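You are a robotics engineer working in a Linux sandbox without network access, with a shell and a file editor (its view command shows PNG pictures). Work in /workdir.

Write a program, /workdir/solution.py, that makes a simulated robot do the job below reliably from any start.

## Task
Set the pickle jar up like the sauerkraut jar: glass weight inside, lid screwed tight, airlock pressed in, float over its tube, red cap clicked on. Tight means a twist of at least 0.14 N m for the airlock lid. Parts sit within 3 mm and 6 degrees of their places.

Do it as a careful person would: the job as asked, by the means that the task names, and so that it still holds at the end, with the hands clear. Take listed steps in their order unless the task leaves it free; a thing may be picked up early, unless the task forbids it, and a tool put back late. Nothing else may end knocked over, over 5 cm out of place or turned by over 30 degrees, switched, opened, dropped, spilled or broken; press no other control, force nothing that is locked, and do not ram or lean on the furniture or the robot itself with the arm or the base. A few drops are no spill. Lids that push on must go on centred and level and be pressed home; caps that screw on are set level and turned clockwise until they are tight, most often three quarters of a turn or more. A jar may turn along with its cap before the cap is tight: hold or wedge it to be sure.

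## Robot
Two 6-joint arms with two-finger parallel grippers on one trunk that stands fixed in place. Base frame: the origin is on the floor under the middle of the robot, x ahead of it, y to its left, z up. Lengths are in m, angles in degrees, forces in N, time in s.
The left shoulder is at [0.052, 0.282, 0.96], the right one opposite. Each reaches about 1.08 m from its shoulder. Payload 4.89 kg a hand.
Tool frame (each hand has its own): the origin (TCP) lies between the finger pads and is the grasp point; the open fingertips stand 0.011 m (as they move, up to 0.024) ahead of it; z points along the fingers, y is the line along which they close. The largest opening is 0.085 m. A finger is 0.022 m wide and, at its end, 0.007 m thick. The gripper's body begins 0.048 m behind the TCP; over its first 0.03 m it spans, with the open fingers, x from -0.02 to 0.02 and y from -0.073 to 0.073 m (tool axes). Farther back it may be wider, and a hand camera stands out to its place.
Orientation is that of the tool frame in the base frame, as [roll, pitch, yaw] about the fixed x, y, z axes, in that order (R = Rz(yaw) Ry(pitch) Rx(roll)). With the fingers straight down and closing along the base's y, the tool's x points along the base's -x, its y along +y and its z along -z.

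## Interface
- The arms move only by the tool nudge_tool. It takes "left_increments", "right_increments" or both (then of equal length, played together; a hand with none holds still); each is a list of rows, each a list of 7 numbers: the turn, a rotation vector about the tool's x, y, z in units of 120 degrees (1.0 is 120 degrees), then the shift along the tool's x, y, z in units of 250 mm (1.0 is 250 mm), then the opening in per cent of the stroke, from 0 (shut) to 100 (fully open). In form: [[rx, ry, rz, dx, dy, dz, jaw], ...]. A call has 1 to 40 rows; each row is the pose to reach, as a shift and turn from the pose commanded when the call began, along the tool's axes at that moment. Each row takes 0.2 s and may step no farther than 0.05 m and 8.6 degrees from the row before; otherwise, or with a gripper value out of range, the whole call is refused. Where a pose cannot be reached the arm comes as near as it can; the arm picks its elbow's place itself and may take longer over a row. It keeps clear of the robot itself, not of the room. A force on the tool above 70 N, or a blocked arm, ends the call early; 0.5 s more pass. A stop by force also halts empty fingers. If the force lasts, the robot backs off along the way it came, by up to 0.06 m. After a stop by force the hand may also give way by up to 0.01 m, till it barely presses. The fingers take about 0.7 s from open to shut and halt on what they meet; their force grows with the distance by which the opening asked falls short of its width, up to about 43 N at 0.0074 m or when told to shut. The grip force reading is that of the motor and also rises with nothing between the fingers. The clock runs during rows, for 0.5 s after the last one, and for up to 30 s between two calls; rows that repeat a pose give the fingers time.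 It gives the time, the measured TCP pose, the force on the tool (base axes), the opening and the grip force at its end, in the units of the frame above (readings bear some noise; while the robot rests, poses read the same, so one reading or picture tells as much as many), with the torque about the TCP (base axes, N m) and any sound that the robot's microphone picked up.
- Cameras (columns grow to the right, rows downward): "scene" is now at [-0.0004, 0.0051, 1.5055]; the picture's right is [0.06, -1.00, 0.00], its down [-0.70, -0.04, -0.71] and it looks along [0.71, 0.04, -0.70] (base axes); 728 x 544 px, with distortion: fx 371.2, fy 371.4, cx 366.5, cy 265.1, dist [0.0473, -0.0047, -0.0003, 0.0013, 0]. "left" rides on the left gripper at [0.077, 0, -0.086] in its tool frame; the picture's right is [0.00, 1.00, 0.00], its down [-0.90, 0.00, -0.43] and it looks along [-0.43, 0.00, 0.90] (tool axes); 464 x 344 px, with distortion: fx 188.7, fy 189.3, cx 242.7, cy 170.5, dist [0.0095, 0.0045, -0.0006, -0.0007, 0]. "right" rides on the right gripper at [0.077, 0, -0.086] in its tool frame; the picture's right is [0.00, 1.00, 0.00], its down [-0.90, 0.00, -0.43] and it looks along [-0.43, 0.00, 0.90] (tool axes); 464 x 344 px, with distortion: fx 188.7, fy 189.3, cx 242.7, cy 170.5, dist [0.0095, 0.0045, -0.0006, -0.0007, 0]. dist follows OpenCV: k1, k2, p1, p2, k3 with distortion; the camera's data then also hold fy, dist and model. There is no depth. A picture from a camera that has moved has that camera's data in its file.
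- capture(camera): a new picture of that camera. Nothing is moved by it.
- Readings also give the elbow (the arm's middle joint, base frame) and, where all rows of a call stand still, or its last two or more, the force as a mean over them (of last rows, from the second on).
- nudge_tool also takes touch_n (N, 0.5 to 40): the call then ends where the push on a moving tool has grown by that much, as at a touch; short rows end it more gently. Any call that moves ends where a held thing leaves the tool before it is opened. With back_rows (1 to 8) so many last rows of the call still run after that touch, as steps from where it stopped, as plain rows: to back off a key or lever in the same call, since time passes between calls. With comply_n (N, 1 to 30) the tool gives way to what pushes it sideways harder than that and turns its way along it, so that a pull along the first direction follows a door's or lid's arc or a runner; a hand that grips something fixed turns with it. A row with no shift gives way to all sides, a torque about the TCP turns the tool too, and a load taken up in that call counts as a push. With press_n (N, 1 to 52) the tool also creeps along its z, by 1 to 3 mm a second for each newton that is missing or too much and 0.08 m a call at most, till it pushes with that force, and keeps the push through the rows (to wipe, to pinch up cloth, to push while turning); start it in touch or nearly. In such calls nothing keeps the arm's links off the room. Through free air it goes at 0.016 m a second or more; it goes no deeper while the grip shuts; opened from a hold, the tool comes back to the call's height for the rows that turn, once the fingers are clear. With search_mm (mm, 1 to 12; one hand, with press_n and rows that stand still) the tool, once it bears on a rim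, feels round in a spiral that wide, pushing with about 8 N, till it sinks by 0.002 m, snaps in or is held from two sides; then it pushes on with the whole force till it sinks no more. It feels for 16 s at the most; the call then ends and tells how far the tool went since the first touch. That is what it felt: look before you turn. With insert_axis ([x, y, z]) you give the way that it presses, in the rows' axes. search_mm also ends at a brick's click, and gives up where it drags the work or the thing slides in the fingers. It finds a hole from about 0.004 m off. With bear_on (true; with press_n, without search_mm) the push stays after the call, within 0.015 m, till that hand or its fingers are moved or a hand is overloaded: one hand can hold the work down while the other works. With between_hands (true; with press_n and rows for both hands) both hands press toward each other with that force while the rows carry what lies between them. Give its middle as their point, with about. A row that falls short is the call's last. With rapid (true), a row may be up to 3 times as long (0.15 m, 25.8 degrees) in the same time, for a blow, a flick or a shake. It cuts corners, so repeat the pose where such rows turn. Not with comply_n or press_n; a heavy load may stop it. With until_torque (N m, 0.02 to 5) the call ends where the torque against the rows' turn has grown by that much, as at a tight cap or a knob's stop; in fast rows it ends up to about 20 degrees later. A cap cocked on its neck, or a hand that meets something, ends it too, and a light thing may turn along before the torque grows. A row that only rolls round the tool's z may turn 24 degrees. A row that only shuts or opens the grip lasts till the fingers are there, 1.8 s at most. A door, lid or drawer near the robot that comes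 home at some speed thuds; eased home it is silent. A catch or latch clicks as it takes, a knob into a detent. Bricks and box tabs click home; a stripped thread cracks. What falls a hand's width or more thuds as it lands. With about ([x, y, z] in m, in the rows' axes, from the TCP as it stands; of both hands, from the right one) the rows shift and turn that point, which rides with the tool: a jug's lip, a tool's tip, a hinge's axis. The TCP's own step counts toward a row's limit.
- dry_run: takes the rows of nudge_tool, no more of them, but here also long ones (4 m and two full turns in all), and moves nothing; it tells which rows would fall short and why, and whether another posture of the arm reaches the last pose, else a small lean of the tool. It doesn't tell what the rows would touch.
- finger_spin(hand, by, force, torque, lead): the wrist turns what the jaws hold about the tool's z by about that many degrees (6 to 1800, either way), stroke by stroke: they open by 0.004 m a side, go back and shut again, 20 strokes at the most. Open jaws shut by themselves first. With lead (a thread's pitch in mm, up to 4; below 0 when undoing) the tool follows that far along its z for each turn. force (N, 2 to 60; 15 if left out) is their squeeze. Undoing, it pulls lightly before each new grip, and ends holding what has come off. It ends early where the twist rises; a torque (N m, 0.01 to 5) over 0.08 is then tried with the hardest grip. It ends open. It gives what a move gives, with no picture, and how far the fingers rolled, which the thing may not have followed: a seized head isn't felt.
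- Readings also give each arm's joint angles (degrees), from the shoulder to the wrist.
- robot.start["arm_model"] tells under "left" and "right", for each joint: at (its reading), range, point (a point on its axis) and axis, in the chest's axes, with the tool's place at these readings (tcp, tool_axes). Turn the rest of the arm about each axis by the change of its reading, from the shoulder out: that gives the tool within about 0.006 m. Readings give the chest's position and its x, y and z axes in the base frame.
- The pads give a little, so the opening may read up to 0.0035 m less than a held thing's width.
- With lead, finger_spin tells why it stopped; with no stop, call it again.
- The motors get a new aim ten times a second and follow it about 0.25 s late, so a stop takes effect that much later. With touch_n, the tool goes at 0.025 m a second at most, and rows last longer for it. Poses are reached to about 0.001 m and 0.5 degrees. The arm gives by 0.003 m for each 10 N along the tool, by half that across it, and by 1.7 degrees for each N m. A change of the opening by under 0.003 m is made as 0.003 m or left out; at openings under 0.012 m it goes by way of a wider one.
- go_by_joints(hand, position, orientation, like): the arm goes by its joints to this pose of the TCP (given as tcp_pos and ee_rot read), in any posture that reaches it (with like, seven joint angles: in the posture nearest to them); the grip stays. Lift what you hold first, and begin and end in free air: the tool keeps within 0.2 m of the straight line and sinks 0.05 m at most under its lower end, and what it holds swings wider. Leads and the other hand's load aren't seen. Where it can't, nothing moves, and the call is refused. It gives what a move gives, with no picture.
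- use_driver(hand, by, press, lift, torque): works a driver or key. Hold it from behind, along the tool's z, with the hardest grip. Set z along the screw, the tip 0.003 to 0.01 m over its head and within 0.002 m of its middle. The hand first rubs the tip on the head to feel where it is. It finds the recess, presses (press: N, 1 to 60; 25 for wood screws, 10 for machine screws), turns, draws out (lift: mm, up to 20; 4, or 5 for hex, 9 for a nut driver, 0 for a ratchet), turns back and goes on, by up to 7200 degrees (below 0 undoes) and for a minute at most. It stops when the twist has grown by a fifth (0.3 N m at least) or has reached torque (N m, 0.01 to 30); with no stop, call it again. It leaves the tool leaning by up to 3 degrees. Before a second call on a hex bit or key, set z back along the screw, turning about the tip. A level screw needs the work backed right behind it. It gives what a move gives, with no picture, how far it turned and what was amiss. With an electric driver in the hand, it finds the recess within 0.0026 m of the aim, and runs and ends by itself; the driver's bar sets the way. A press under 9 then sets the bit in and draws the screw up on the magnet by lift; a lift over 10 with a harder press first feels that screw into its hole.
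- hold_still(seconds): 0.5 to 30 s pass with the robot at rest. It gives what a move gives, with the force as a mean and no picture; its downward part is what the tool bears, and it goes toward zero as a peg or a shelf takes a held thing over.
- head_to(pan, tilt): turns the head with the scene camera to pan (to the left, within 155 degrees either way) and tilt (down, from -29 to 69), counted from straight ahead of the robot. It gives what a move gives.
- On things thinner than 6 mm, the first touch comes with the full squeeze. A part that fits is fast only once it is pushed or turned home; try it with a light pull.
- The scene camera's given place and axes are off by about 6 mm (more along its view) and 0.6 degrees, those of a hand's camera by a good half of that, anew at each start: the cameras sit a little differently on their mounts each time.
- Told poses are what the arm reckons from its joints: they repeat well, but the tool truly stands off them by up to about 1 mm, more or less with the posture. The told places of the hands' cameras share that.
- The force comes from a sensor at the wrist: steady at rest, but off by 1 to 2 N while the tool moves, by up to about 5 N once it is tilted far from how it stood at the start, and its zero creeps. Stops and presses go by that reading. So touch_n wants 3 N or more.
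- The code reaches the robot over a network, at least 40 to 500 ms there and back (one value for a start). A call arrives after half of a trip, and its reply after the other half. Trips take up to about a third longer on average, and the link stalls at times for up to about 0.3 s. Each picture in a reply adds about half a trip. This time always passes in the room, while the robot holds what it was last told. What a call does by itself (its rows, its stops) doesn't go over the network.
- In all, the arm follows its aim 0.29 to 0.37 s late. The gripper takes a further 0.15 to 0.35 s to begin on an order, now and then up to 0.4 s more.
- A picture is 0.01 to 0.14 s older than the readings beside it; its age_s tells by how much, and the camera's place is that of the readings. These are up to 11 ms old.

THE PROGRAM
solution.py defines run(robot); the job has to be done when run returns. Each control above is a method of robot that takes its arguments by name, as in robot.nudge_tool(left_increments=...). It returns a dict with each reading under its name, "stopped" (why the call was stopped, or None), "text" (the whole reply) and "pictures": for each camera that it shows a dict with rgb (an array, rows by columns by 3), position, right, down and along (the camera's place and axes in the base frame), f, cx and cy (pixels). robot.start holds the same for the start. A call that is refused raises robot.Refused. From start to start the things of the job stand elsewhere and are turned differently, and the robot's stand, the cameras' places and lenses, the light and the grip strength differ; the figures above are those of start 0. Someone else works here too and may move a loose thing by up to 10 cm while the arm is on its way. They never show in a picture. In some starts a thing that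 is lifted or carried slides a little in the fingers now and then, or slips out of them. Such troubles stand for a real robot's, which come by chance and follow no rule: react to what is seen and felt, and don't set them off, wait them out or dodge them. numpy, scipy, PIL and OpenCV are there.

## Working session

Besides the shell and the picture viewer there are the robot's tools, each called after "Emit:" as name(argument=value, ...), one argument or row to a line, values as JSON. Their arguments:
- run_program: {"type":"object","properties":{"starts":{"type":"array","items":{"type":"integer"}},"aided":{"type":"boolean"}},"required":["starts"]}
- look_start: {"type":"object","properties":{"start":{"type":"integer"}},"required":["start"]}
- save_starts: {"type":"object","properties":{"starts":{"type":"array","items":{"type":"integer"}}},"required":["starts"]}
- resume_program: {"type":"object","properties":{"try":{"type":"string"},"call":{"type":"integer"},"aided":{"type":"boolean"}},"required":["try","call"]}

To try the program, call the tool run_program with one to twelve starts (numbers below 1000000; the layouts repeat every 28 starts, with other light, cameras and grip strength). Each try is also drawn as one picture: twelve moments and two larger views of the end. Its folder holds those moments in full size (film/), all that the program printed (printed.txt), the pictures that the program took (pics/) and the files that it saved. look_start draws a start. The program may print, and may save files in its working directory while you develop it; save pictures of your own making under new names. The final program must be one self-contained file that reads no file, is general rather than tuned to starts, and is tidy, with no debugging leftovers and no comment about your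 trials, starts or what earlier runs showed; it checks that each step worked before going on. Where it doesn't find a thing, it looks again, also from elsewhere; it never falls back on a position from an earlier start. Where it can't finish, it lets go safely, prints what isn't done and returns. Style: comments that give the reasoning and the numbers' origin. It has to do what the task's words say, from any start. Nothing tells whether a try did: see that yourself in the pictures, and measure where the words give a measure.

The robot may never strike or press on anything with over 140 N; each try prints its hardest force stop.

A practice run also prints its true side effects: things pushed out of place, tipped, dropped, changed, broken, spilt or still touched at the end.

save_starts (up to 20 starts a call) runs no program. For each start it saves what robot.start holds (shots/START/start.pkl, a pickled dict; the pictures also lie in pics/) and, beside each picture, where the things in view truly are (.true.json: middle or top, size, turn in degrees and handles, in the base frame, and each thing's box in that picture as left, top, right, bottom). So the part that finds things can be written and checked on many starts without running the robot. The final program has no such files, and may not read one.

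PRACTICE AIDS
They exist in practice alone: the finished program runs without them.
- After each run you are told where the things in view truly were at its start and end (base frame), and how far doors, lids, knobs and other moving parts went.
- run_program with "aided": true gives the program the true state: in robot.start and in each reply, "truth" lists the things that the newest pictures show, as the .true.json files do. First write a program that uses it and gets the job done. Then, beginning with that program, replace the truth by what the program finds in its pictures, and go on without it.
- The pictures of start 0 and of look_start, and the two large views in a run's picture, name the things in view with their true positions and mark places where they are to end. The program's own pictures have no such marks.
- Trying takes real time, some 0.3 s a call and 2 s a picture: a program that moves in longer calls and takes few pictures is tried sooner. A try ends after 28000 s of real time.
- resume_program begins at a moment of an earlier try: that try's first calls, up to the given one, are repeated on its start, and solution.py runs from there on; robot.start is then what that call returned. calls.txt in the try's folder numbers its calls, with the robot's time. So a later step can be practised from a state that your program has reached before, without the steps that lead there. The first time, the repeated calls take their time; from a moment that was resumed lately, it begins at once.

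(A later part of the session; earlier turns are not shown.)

```bash
cd /workdir; cut -c1-260 runs/019_start15/printed.txt
```

```text
grip weight right tilt 12 w 0.018
   weight [0. 0. 0.] 0.0943
grip lid left tilt 0 w 0.074
   lid [0. 0. 0.] 0.1168
grip lid right tilt 0 w 0.074
   turn 59.9001 0.0375 14.7 0.1163 False
   turn 119.8016 0.0303 15.2 0.1153 False
   turn 179.6017 0.0316 14.7 0.1148 False
   turn 239.7028 0.0435 13.6 0.1141 False
   turn 299.8029 0.0314 16.4 0.1134 False
grip lid right tilt -0 w 0.074
   turn 359.7029 0.0216 14.5 0.1121 False
   turn 419.7026 0.0319 15.2 0.1113 False
   [207] stopped in row 7 (right hand): the torque grew by the amount asked; the commanded pose is now the measured one
TROUBLE screw_lid stopped in row 7 (right hand): the torque grew by the amount asked; the commanded pose is now the measured one
   hand [0.7007 0.1361 0.8692] 0.0736 [0.7003 0.136  0.8512]
FAILED Trouble('stopped in row 7 (right hand): the torque grew by the amount asked; the commanded pose is now the measured one')
```

```bash
cd /workdir && ls src dev runs | tr '\n' ' ' && sed -i 's/if stop and "as was asked" in stop:/if stop and "asked" in stop:/' src/40_hand.py && sed -i "s/'as was asked' not in l/'asked' not in l/" dev/aided.py && cat src/[1-4]0_*.py src/70_job.py dev/fixed.py dev/aided.py > solution.py && python3 -m py_compile solution.py && ls -la --time-style=full-iso runs/019_start15 runs/019_start15/pics | head -30
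```

```text
dev: aided.py base.py data.py e1.py e2.py e3.py e4.py e5.py e6.py e7.py e8.py e9.py exp.py fixed.py meas.py survey.py t_plan.py t_relay.py tools.py  runs: 003_start0 004_start0 005_start0 006_start0 007_start0 008_start0 009_start9 010_start0 010_start1 010_start10 010_start11 010_start12 010_start2 010_start3 010_start4 010_start5 010_start6 010_start7 010_start8 011_start13 011_start14 011_start15 011_start16 011_start17 011_start18 011_start19 011_start20 011_start21 011_start22 011_start23 011_start24 012_start25 012_start26 012_start27 013_start0 014_start0 015_start0 016_start12 017_start12 018_start12 019_start15  src: 10_geometry.py 20_arm.py 30_plan.py 40_hand.py 70_job.py runs/019_start15:
total 9896
drwxr-xr-x  4 agent agent    4096 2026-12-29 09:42:48.565207124 +0000 .
drwxr-xr-x 43 agent agent    4096 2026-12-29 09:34:48.577228680 +0000 ..
-rw-r--r--  1 agent agent    2023 1970-01-01 00:00:00.000000000 +0000 calls.txt
drwxr-xr-x  2 agent agent    4096 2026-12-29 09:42:48.553207125 +0000 film
-rw-r--r--  1 agent agent 1623717 1970-01-01 00:00:00.000000000 +0000 film.png
-rw-r--r--  1 agent agent 8426658 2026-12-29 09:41:59.461209330 +0000 log.pkl
drwxr-xr-x  2 agent agent    4096 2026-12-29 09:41:59.439970315 +0000 pics
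-rw-r--r--  1 agent agent     909 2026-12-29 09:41:59.449209330 +0000 printed.txt
-rw-r--r--  1 agent agent   51886 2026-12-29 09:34:48.585529792 +0000 solution.py

runs/019_start15/pics:
total 5048
drwxr-xr-x 2 agent agent   4096 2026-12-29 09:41:59.439970315 +0000 .
drwxr-xr-x 4 agent agent   4096 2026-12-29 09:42:48.565207124 +0000 ..
-rw-r--r-- 1 agent agent    272 1970-01-01 00:00:00.000000000 +0000 000_left.json
-rw-r--r-- 1 agent agent 232052 1970-01-01 00:00:00.000000000 +0000 000_left.png
-rw-r--r-- 1 agent agent    271 1970-01-01 00:00:00.000000000 +0000 000_right.json
-rw-r--r-- 1 agent agent 236742 1970-01-01 00:00:00.000000000 +0000 000_right.png
-rw-r--r-- 1 agent agent    274 1970-01-01 00:00:00.000000000 +0000 000_scene.json
-rw-r--r-- 1 agent agent 656244 1970-01-01 00:00:00.000000000 +0000 000_scene.png
-rw-r--r-- 1 agent agent    277 1970-01-01 00:00:00.000000000 +0000 004_scene.json
-rw-r--r-- 1 agent agent 657890 1970-01-01 00:00:00.000000000 +0000 004_scene.png
-rw-r--r-- 1 agent agent    278 1970-01-01 00:00:00.000000000 +0000 007_right.json
-rw-r--r-- 1 agent agent 217133 1970-01-01 00:00:00.000000000 +0000 007_right.png
-rw-r--r-- 1 agent agent    276 1970-01-01 00:00:00.000000000 +0000 016_right.json
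-rw-r--r-- 1 agent agent 205635 1970-01-01 00:00:00.000000000 +0000 016_right.png
-rw-r--r-- 1 agent agent    277 1970-01-01 00:00:00.000000000 +0000 020_right.json
-rw-r--r-- 1 agent agent 215639 1970-01-01 00:00:00.000000000 +0000 020_right.png
```

Emit:
run_program(
  starts=[15,20,6,7,13,22],
  aided=true,
)

```text
start 15: the program ran to its end; ended at 1224 s after 614 calls; force stops 0; side effects: none; picture: runs/020_start15/film.png
truly, at the start (base frame, m): pickle jar middle [0.7, 0.135, 0.803], turned 175.0 degrees; glass weight middle [0.728, 0.029, 0.754], turned 112.0 degrees; airlock float middle [0.625, -0.034, 0.763], turned 38.0 degrees; airlock lid middle [0.578, 0.191, 0.757], turned 23.0 degrees; airlock middle [0.752, -0.081, 0.757], turned -8.0 degrees; airlock cap middle [0.605, -0.137, 0.746], turned 40.0 degrees; drying block middle [0.725, -0.134, 0.754], turned -105.0 degrees; sauerkraut jar middle [0.94, -0.08, 0.849], turned -90.0 degrees
truly, at the end (base frame, m): pickle jar middle [0.746, 0.122, 0.803], turned -61.0 degrees; glass weight middle [0.745, 0.121, 0.848], turned -152.0 degrees; airlock float middle [0.746, 0.121, 0.913], turned 61.0 degrees; airlock lid middle [0.746, 0.122, 0.869], turned 69.0 degrees; airlock middle [0.746, 0.122, 0.911], turned 169.0 degrees; airlock cap middle [0.746, 0.122, 0.951], turned 70.0 degrees
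114 True
   turn 197.6777 0.0101 0.8 0.111 True
grip lid right tilt 12 w 0.074
   turn 206.5466 -0.0393 -0.3 0.1117 True
   turn 214.19 -0.049 -0.2 0.1115 True
   turn 222.711 -0.1404 0.0 0.1114 True
grip lid left tilt -0 w 0.074
   turn 232.5151 -0.0994 0.3 0.1116 True
   turn 241.2356 -0.064 0.1 0.1111 True
   turn 250.4378 0.0271 1.2 0.1108 True
   MOVED lid [ 0.005  -0.001   0.0012]
grip lid right tilt 12 w 0.074
   turn 261.6053 -0.0893 1.5 0.1114 True
   turn 272.0743 -0.0504 -0.4 0.1109 True
   turn 276.4743 -0.0404 0.2 0.1108 True
grip lid right tilt 12 w 0.074
   turn 292.0648 -0.0883 0.2 0.1114 True
   turn 300.0103 -0.026 0.3 0.1112 True
   turn 304.5103 -0.0676 0.8 0.1112 True
   MOVED lid [0.003  0.     0.0008]
grip lid left tilt 0 w 0.074
   turn 319.8132 -0.1304 1.1 0.1119 True
   turn 326.716 -0.0695 0.9 0.1116 True
   turn 334.3186 -0.0502 1.4 0.1118 True
   turn 343.2208 0.0406 1.6 0.1119 True
   MOVED lid [ 0.003  -0.001   0.0001]
grip lid right tilt -0 w 0.074
   turn 360.8233 -0.0815 1.0 0.1107 True
   turn 367.7276 -0.0809 0.6 0.1097 True
   turn 372.332 0.0405 0.9 0.1096 True
   MOVED lid [0.001  0.002  0.0024]
grip lid right tilt 12 w 0.074
   turn 396.9736 -0.0988 1.5 0.1117 True
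   turn 401.5554 -0.0494 0.1 0.1117 True
grip lid right tilt -0 w 0.074
   turn 415.6558 -0.1395 1.1 0.1117 True
   turn 424.858 -0.1082 0.8 0.1118 True
   turn 428.9592 0.0107 1.7 0.1118 True
grip lid right tilt -0 w 0.074
   turn 441.1781 -0.0698 0.5 0.1102 True
   turn 448.8884 -0.0814 1.1 0.1093 True
   turn 456.194 -0.0886 0.5 0.1093 True
   turn 464.3964 -0.0801 1.2 0.1092 True
   MOVED lid [0.003  0.001  0.0028]
grip lid left tilt -12 w 0.074
   turn 473.5783 -0.0879 0.7 0.1117 True
   turn 483.183 -0.1095 0.8 0.1114 True
   turn 489.4901 -0.0683 1.1 0.1111 True
   turn 499.7945 -0.075 0.4 0.1111 True
   MOVED lid [ 0.006  -0.001   0.0009]
grip lid left tilt 0 w 0.074
   turn 507.0056 -0.0394 0.3 0.1114 True
   turn 513.1149 -0.0082 1.6 0.1106 True
   turn 527.2191 0.2519 13.0 0.1101 False
grip airlock right tilt -90 w 0.009
grip airlock left tilt 50 w 0.035
   JAR MOVED [ 0.0464 -0.0126]
   airlock [0. 0. 0.] 0.1286
   [1080] heard: snap
   press 20.6 True
grip float left tilt -0 w 0.023
grip cap left tilt -0 w 0.041
   cap [0. 0. 0.] 0.2061
   press 15.0 False
   [1213] heard: snap
   pressed cap True 20.8 True 0.0001
DONE {'weight': [-1, -1, 45, 0], 'lid': [0, 0, 66, 0], 'airlock': [0, 0, 108, 0], 'float': [0, -1, 110, 0], 'cap': [0, 0, 148, 0]}

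start 20: the program ran to its end; ended at 918 s after 584 calls; force stops 0; side effects: none; picture: runs/020_start20/film.png
truly, at the start (base frame, m): pickle jar middle [0.678, -0.062, 0.803], turned -21.0 degrees; glass weight middle [0.904, 0.032, 0.754], turned 50.0 degrees; airlock float middle [0.832, 0.085, 0.763], turned 175.0 degrees; airlock lid middle [0.678, 0.174, 0.757], turned -21.0 degrees; airlock middle [0.798, -0.182, 0.757], turned -79.0 degrees; airlock cap middle [0.609, -0.157, 0.746], turned 94.0 degrees; drying block middle [0.736, -0.187, 0.754], turned -90.0 degrees; chew tower leaflet middle [0.881, 0.43, 0.873], turned 90.0 degrees
truly, at the end (base frame, m): pickle jar middle [0.776, -0.081, 0.803], turned 60.0 degrees; glass weight middle [0.777, -0.08, 0.848], turned 106.0 degrees; airlock float middle [0.832, 0.085, 0.763], turned 175.0 degrees; airlock lid middle [0.776, -0.081, 0.869], turned -54.0 degrees; airlock middle [0.798, -0.182, 0.757], turned -79.0 degrees; airlock cap middle [0.609, -0.157, 0.746], turned 94.0 degrees
t tilt -0 w 0.074
   turn 500.3906 -0.0895 0.9 0.1113 True
   turn 510.6027 -0.0916 0.6 0.1108 True
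   turn 519.7043 -0.0896 0.7 0.1103 True
   turn 534.0102 -0.018 1.0 0.1095 True
   MOVED lid [0.004  0.001  0.0025]
grip lid right tilt -0 w 0.074
   turn 548.2161 -0.0994 1.1 0.1112 True
   turn 555.2352 -0.0504 0.2 0.1107 True
   turn 563.3377 -0.1046 1.4 0.1099 True
   turn 569.9486 -0.1314 1.3 0.1096 True
   MOVED lid [0.005  0.002  0.0024]
grip lid right tilt -0 w 0.074
   turn 581.0569 -0.1099 0.6 0.1111 True
   turn 591.4646 -0.0495 2.2 0.1104 True
   turn 605.4703 -0.1329 2.7 0.1104 True
   turn 619.3717 -0.1295 0.5 0.1102 True
   MOVED lid [0.005  0.     0.0018]
grip lid right tilt -0 w 0.074
   turn 632.8953 -0.08 0.2 0.111 True
   turn 644.4022 -0.1492 0.8 0.1103 True
   turn 652.3123 -0.1102 1.3 0.1098 True
   turn 665.9138 -0.0904 1.0 0.1091 True
   turn 673.0176 -0.1254 1.2 0.1087 True
   turn 676.8228 0.028 0.9 0.1087 True
   MOVED lid [0.007  0.001  0.0033]
grip lid right tilt -0 w 0.074
   turn 695.1326 -0.0803 0.7 0.1113 True
   turn 707.5403 -0.0898 1.0 0.111 True
   turn 720.7484 -0.1409 1.1 0.1107 True
   turn 727.7532 -0.1026 2.6 0.1102 True
   turn 736.8581 -0.1355 1.8 0.1101 True
   turn 744.0583 -0.1594 1.8 0.1097 True
   MOVED lid [0.007  0.     0.0023]
grip lid right tilt -0 w 0.074
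   turn 751.9839 -0.0529 -1.5 0.1109 True
   turn 760.9866 -0.0802 -0.1 0.1095 True
   turn 768.3994 -0.0606 -0.4 0.1077 True
   turn 781.8112 -0.1493 0.0 0.1074 True
   turn 790.9162 -0.1483 0.5 0.1074 True
   turn 797.9231 -0.1342 0.8 0.1072 True
   turn 808.325 -0.1418 0.7 0.1068 True
   turn 815.425 -0.1075 0.3 0.1068 True
   turn 819.525 -0.0889 0.9 0.1069 True
   MOVED lid [ 0.01   -0.001   0.0051]
grip lid right tilt -0 w 0.074
   turn 828.1347 -0.1199 1.1 0.1119 True
   turn 837.4395 -0.0728 1.0 0.1112 True
   turn 847.4513 -0.108 0.2 0.1108 True
   turn 859.7563 -0.083 -0.1 0.1099 True
   turn 868.5594 -0.1299 1.8 0.109 True
   turn 875.5684 -0.0868 0.1 0.1082 True
   turn 882.5691 -0.122 0.9 0.1078 True
   turn 890.7713 -0.0424 0.2 0.107 True
   turn 896.8806 -0.119 1.1 0.1066 True
   turn 903.2768 -0.1421 1.3 0.1062 True
   turn 907.4738 0.024 1.4 0.1061 True
TROUBLE screw_lid the lid does not get tight
   hand [ 0.7818 -0.0797  0.9045] 0.0824 None
   now {'name': 'airlock lid', 'centre': [0.776, -0.081, 0.869], 'size': [0.074, 0.074, 0.034], 'yaw': -54.0, 'tilt': 0, 'foot_top_z': [0.852, 0.886]}
FAILED Trouble('the lid does not get tight')

start 6: the program ran to its end; ended at 325 s after 225 calls; force stops 0; side effects: none; picture: runs/020_start6/film.png
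truly, at the start (base frame, m): pickle jar middle [0.946, 0.24, 0.803], turned -171.0 degrees; glass weight middle [0.776, 0.437, 0.754], turned -133.0 degrees; airlock float middle [0.762, -0.024, 0.763], turned 167.0 degrees; airlock lid middle [0.778, 0.267, 0.757], turned 107.0 degrees; airlock middle [0.724, 0.085, 0.757], turned 98.0 degrees; airlock cap middle [0.969, 0.087, 0.746], turned -162.0 degrees
truly, at the end (base frame, m): pickle jar middle [0.944, 0.241, 0.803], turned 168.0 degrees; glass weight middle [0.944, 0.24, 0.848], turned -168.0 degrees; airlock float middle [0.944, 0.241, 0.913], turned -168.0 degrees; airlock lid middle [0.944, 0.241, 0.869], turned -16.0 degrees; airlock middle [0.944, 0.241, 0.911], turned 171.0 degrees; airlock cap middle [0.944, 0.241, 0.951], turned -172.0 degrees
grip weight left tilt 12 w 0.018
   weight [0. 0. 0.] 0.0942
grip lid left tilt 12 w 0.074
   lid [0. 0. 0.] 0.1171
grip lid left tilt 12 w 0.074
   turn 59.9224 0.0283 14.0 0.1162 False
   turn 119.901 0.0194 15.0 0.1155 False
   turn 159.7797 0.0145 14.0 0.1153 False
grip lid left tilt 12 w 0.074
   turn 219.4623 0.0493 13.6 0.1142 False
   turn 279.5842 0.042 14.3 0.1134 False
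   turn 319.3842 0.054 15.2 0.113 False
grip lid left tilt 12 w 0.074
   turn 379.5088 0.0192 13.9 0.1122 False
   turn 439.5088 0.1729 14.2 0.1114 False
   turn 478.8325 0.2406 12.2 0.1076 False
grip airlock left tilt 60 w 0.035
   airlock [0. 0. 0.] 0.1287
   [212] heard: snap
   press 17.9 True
grip float left tilt 24 w 0.023
grip cap left tilt 24 w 0.041
   cap [0. 0. 0.] 0.2136
   cap [-0.0006 -0.001   0.    ] 0.2061
   press 17.3 False
   [315] heard: snap
   pressed cap True 22.3 True 0.0
DONE {'weight': [0, -1, 45, 0], 'lid': [0, 0, 66, 0], 'airlock': [0, 0, 108, 0], 'float': [0, 0, 110, 0], 'cap': [0, 0, 148, 0]}

start 7: the program ran to its end; ended at 498 s after 331 calls; force stops 0; side effects: none; picture: runs/020_start7/film.png
truly, at the start (base frame, m): pickle jar middle [0.876, 0.075, 0.803], turned 175.0 degrees; glass weight middle [0.588, 0.085, 0.754], turned -164.0 degrees; airlock float middle [0.653, 0.083, 0.763], turned 61.0 degrees; airlock lid middle [0.812, 0.25, 0.757], turned 106.0 degrees; airlock middle [0.554, -0.071, 0.757], turned 40.0 degrees; airlock cap middle [0.753, 0.082, 0.746], turned -166.0 degrees; chew tower leaflet middle [0.831, 0.53, 0.873], turned 90.0 degrees; drying block middle [0.74, -0.05, 0.754], turned -90.0 degrees
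truly, at the end (base frame, m): pickle jar middle [0.87, 0.06, 0.803], turned 38.0 degrees; glass weight middle [0.871, 0.059, 0.848], turned 69.0 degrees; airlock float middle [0.653, 0.083, 0.763], turned 61.0 degrees; airlock lid middle [0.87, 0.06, 0.869], turned -162.0 degrees; airlock middle [0.554, -0.071, 0.757], turned 40.0 degrees; airlock cap middle [0.753, 0.082, 0.746], turned -166.0 degrees
9 True
   turn 936.9232 -0.0934 1.8 0.1119 True
   turn 946.3316 -0.1814 1.2 0.1116 True
   turn 952.1454 -0.1189 0.6 0.1119 True
   turn 958.7643 -0.1326 1.7 0.1118 True
   turn 969.9661 -0.0887 1.3 0.1118 True
   turn 979.8741 -0.0961 2.0 0.1117 True
   turn 988.1892 -0.1111 1.4 0.1115 True
   turn 998.9832 -0.0939 0.7 0.1117 True
   turn 1008.3879 -0.1065 1.4 0.1119 True
   turn 1016.7974 -0.1474 2.0 0.1118 True
   turn 1024.8981 -0.1216 2.2 0.1117 True
   turn 1037.9919 -0.0974 0.7 0.1116 True
   turn 1047.3925 -0.0939 1.4 0.1115 True
   turn 1057.6925 -0.1262 2.2 0.1114 True
   turn 1068.9942 -0.1291 0.9 0.1116 True
   turn 1077.2948 -0.1235 2.3 0.1115 True
   turn 1087.7954 -0.1394 1.4 0.1115 True
   turn 1096.7036 -0.0911 2.1 0.1114 True
   turn 1107.0113 -0.1293 1.4 0.1116 True
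   turn 1111.2161 -0.0708 1.8 0.1116 True
TROUBLE screw_lid the lid does not get tight
   hand [0.8631 0.0641 0.9096] 0.0829 None
   now {'name': 'airlock lid', 'centre': [0.863, 0.064, 0.869], 'size': [0.074, 0.074, 0.034], 'yaw': 36.0, 'tilt': 0, 'foot_top_z': [0.852, 0.886]}
grip lid left tilt 0 w 0.074
   turn 6.7018 -0.0691 -0.1 0.1121 True
   turn 13.2025 -0.0688 0.0 0.112 True
   turn 21.7049 -0.1296 0.5 0.112 True
   turn 30.41 -0.1394 0.3 0.1119 True
   turn 37.2166 -0.1193 0.0 0.112 True
grip lid left tilt 0 w 0.074
   turn 48.3184 -0.1499 1.5 0.1119 True
   turn 54.8253 -0.1295 0.6 0.112 True
   turn 62.328 -0.1603 1.5 0.112 True
   turn 72.336 -0.1301 1.2 0.112 True
grip lid left tilt 0 w 0.074
   turn 84.8376 -0.1199 0.9 0.1118 True
   turn 91.5421 -0.1402 1.2 0.1118 True
   turn 100.4443 -0.0302 1.2 0.1118 True
grip lid right tilt 12 w 0.074
   turn 115.0997 -0.081 0.8 0.112 True
   turn 127.4143 -0.0814 0.3 0.1119 True
   MOVED lid [0.003  0.     0.0001]
grip lid right tilt 12 w 0.074
   turn 143.5685 -0.14 1.3 0.112 True
   turn 151.8781 -0.1508 1.1 0.112 True
   turn 155.9891 0.0098 1.1 0.112 True
grip lid left tilt 12 w 0.074
   turn 163.207 0.0044 0.0 0.111 True
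   turn 170.9285 -0.0169 0.1 0.1109 True
   turn 176.9285 0.0142 0.7 0.1109 True
   turn 185.1291 -0.0477 0.2 0.111 True
   turn 192.032 -0.0581 1.5 0.111 True
   turn 201.4123 0.0707 1.5 0.111 True
TROUBLE screw_lid neither hand has room to turn the lid
   hand [0.8699 0.0597 0.9109] 0.0808 None
   now {'name': 'airlock lid', 'centre': [0.87, 0.06, 0.869], 'size': [0.074, 0.074, 0.034], 'yaw': -162.0, 'tilt': 0, 'foot_top_z': [0.852, 0.886]}
FAILED Trouble('neither hand has room to turn the lid')

start 13: the program ran to its end; ended at 638 s after 423 calls; force stops 0; side effects: none; picture: runs/020_start13/film.png
truly, at the start (base frame, m): pickle jar middle [0.774, 0.133, 0.803], turned 162.0 degrees; glass weight middle [0.652, 0.188, 0.754], turned 78.0 degrees; airlock float middle [0.704, 0.032, 0.763], turned 28.0 degrees; airlock lid middle [0.622, -0.062, 0.757], turned 142.0 degrees; airlock middle [0.872, -0.044, 0.757], turned -16.0 degrees; airlock cap middle [0.775, -0.008, 0.746], turned -123.0 degrees; chew tower leaflet middle [0.881, 0.43, 0.873], turned 90.0 degrees
truly, at the end (base frame, m): pickle jar middle [0.774, 0.113, 0.803], turned -153.0 degrees; glass weight middle [0.774, 0.113, 0.848], turned 124.0 degrees; airlock float middle [0.774, 0.113, 0.913], turned 7.0 degrees; airlock lid middle [0.774, 0.113, 0.869], turned 147.0 degrees; airlock middle [0.774, 0.113, 0.911], turned -142.0 degrees; airlock cap middle [0.774, 0.113, 0.951], turned -173.0 degrees
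turn 758.1612 -0.1225 1.3 0.1113 True
   turn 772.1627 -0.1387 1.1 0.1113 True
   turn 779.4635 -0.08 1.6 0.111 True
   turn 786.5614 -0.1215 1.1 0.1112 True
   turn 794.9614 -0.0806 1.3 0.1109 True
   turn 803.8614 -0.1017 1.8 0.111 True
   turn 817.4628 -0.0817 1.2 0.1107 True
   turn 830.8643 -0.092 1.8 0.1108 True
   turn 844.1662 -0.0084 0.6 0.1106 True
   turn 853.8709 -0.0698 2.2 0.1104 True
   turn 866.2773 -0.0717 0.6 0.1103 True
   turn 875.8856 -0.0989 0.5 0.1103 True
   turn 886.0932 -0.0805 1.8 0.1102 True
   turn 901.7 -0.0765 0.2 0.1101 True
   turn 916.2066 -0.0813 -0.2 0.1099 True
   turn 923.1108 -0.01 0.0 0.1097 True
   turn 932.5099 -0.1223 1.7 0.1095 True
   turn 941.109 -0.1033 0.3 0.1094 True
   turn 949.1079 -0.0848 1.8 0.1094 True
   turn 953.2079 0.0604 1.0 0.1094 True
TROUBLE screw_lid the lid does not get tight
   hand [0.7675 0.1078 0.9075] 0.0819 None
   now {'name': 'airlock lid', 'centre': [0.767, 0.108, 0.869], 'size': [0.074, 0.074, 0.034], 'yaw': -38.0, 'tilt': 0, 'foot_top_z': [0.852, 0.886]}
grip lid right tilt -0 w 0.074
   turn 6.7037 -0.1299 1.2 0.1118 True
   turn 13.7076 -0.1297 1.2 0.1117 True
   turn 26.5151 -0.1402 2.2 0.1117 True
grip lid right tilt -0 w 0.074
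   turn 38.3349 -0.0517 -0.1 0.1113 True
   turn 49.4389 -0.1006 0.7 0.1109 True
   turn 53.6401 -0.0024 0.6 0.1109 True
grip lid right tilt 12 w 0.074
   turn 61.7865 -0.0902 1.4 0.1116 True
   turn 70.323 -0.05 0.1 0.1114 True
   turn 76.4834 -0.1034 3.0 0.111 True
   turn 80.5883 0.0291 1.6 0.111 True
grip lid right tilt 12 w 0.074
   turn 92.5608 -0.0784 1.6 0.1114 True
   turn 106.9622 0.0311 1.5 0.1108 True
grip lid right tilt 12 w 0.074
   turn 119.8972 -0.0606 1.2 0.1117 True
   turn 129.0242 -0.1202 1.7 0.1116 True
   turn 133.1254 0.0201 1.0 0.1116 True
grip lid left tilt -0 w 0.074
   turn 141.9286 -0.1102 0.7 0.1118 True
   turn 155.929 -0.1384 0.4 0.1117 True
   turn 160.029 -0.0592 0.6 0.1117 True
grip lid right tilt -0 w 0.074
   turn 170.7311 -0.1 0.8 0.1113 True
   turn 182.1329 -0.1095 1.3 0.1098 True
   turn 186.4375 0.2231 10.9 0.1096 False
grip airlock right tilt -75 w 0.009
grip airlock right tilt 50 w 0.035
   JAR MOVED [ 0.0002 -0.0196]
   airlock [0. 0. 0.] 0.1283
   [540] heard: snap
   press 30.8 True
grip float left tilt -0 w 0.023
grip cap right tilt 12 w 0.041
   cap [0. 0. 0.] 0.2058
   [627] heard: snap
   press 12.1 True
DONE {'lid': [0, 0, 66, 0], 'airlock': [0, 0, 108, 0], 'float': [0, 0, 110, 0], 'cap': [0, 0, 148, 0]}

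start 22: the program ran to its end; ended at 625 s after 384 calls; force stops 0; side effects: none; picture: runs/020_start22/film.png
truly, at the start (base frame, m): pickle jar middle [0.796, 0.106, 0.803], turned -93.0 degrees; glass weight middle [0.841, 0.198, 0.754], turned -170.0 degrees; airlock float middle [0.82, 0.276, 0.763], turned 152.0 degrees; airlock lid middle [1.026, 0.149, 0.757], turned -2.0 degrees; airlock middle [0.707, -0.004, 0.757], turned -153.0 degrees; airlock cap middle [0.976, 0.012, 0.746], turned 141.0 degrees
truly, at the end (base frame, m): pickle jar middle [0.774, 0.083, 0.803], turned -10.0 degrees; glass weight middle [0.773, 0.084, 0.848], turned -25.0 degrees; airlock float middle [0.774, 0.083, 0.913], turned 129.0 degrees; airlock lid middle [0.774, 0.083, 0.869], turned 10.0 degrees; airlock middle [0.774, 0.083, 0.911], turned 168.0 degrees; airlock cap middle [0.774, 0.083, 0.951], turned 150.0 degrees
1029 True
   turn 815.8304 -0.03 1.7 0.1031 True
   turn 824.4327 -0.0682 1.7 0.1029 True
   turn 832.4318 -0.0458 1.4 0.1026 True
   turn 839.0333 -0.092 2.2 0.1028 True
   turn 847.3333 -0.0612 1.5 0.1026 True
   turn 853.5333 -0.0911 1.6 0.1026 True
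   turn 858.7343 -0.1286 2.0 0.1025 True
   turn 865.5343 -0.0298 1.1 0.1027 True
   turn 872.535 -0.0917 1.2 0.1025 True
   turn 879.035 -0.005 0.6 0.1026 True
   turn 887.3356 -0.0793 1.6 0.1026 True
   turn 896.6361 -0.0938 1.8 0.1026 True
   turn 901.7364 -0.0513 1.4 0.1026 True
   turn 907.5373 -0.02 2.0 0.1027 True
   turn 916.6395 -0.0697 0.4 0.1025 True
   turn 923.0403 -0.0534 1.2 0.1027 True
   turn 930.241 -0.1503 2.8 0.1026 True
   turn 937.9416 -0.0897 0.3 0.1023 True
   turn 944.2452 -0.1188 1.6 0.1025 True
   turn 952.7482 -0.1038 2.1 0.1026 True
   turn 959.15 -0.0701 0.7 0.1025 True
   turn 965.2508 -0.118 1.6 0.1026 True
   turn 973.4532 -0.1168 3.0 0.1024 True
   turn 982.1538 0.0173 -0.2 0.1025 True
TROUBLE screw_lid the lid does not get tight
   hand [0.7715 0.076  0.9002] 0.0814 None
   now {'name': 'airlock lid', 'centre': [0.772, 0.076, 0.869], 'size': [0.074, 0.074, 0.034], 'yaw': 111.0, 'tilt': 0, 'foot_top_z': [0.852, 0.886]}
grip lid right tilt -0 w 0.074
   turn 11.5042 -0.1096 1.5 0.1121 True
   turn 25.6142 -0.071 1.3 0.1118 True
   turn 39.5199 -0.1385 1.4 0.1118 True
   MOVED lid [0.001  0.003  0.0002]
grip lid right tilt -0 w 0.074
   turn 52.1249 -0.0798 0.9 0.1114 True
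   turn 63.6297 -0.06 1.5 0.111 True
   turn 72.8399 -0.0828 1.6 0.1108 True
   turn 76.7412 0.0296 1.2 0.1108 True
grip lid right tilt 12 w 0.074
   turn 91.1412 -0.0889 0.9 0.1113 True
   turn 100.3683 -0.1094 0.9 0.1109 True
   turn 104.4732 0.2818 8.5 0.1108 False
grip airlock right tilt 105 w 0.035
grip airlock left tilt 75 w 0.035
   JAR MOVED [-0.0223 -0.0224]
   airlock [0. 0. 0.] 0.1287
   [477] heard: snap
   press 27.6 True
grip float left tilt -0 w 0.023
grip cap right tilt 24 w 0.041
   cap [0. 0. 0.] 0.2138
   cap [-0.0006 -0.001   0.    ] 0.2139
   cap [ 0.0006 -0.001   0.    ] 0.2136
   cap [0.0011 0.     0.    ] 0.2138
   cap [0.0006 0.001  0.    ] 0.2138
   cap [-0.0006  0.001   0.    ] 0.214
   cap [-0.0011  0.      0.    ] 0.2137
   cap [-0.0016 -0.001   0.    ] 0.2137
   cap [ 0.     -0.0019  0.    ] 0.2139
   cap [ 0.0016 -0.001   0.    ] 0.2061
   [612] heard: snap
   press 17.2 True
DONE {'lid': [0, 0, 66, 0], 'airlock': [0, 0, 108, 0], 'float': [0, 0, 110, 0], 'cap': [0, 0, 148, 0]}
```

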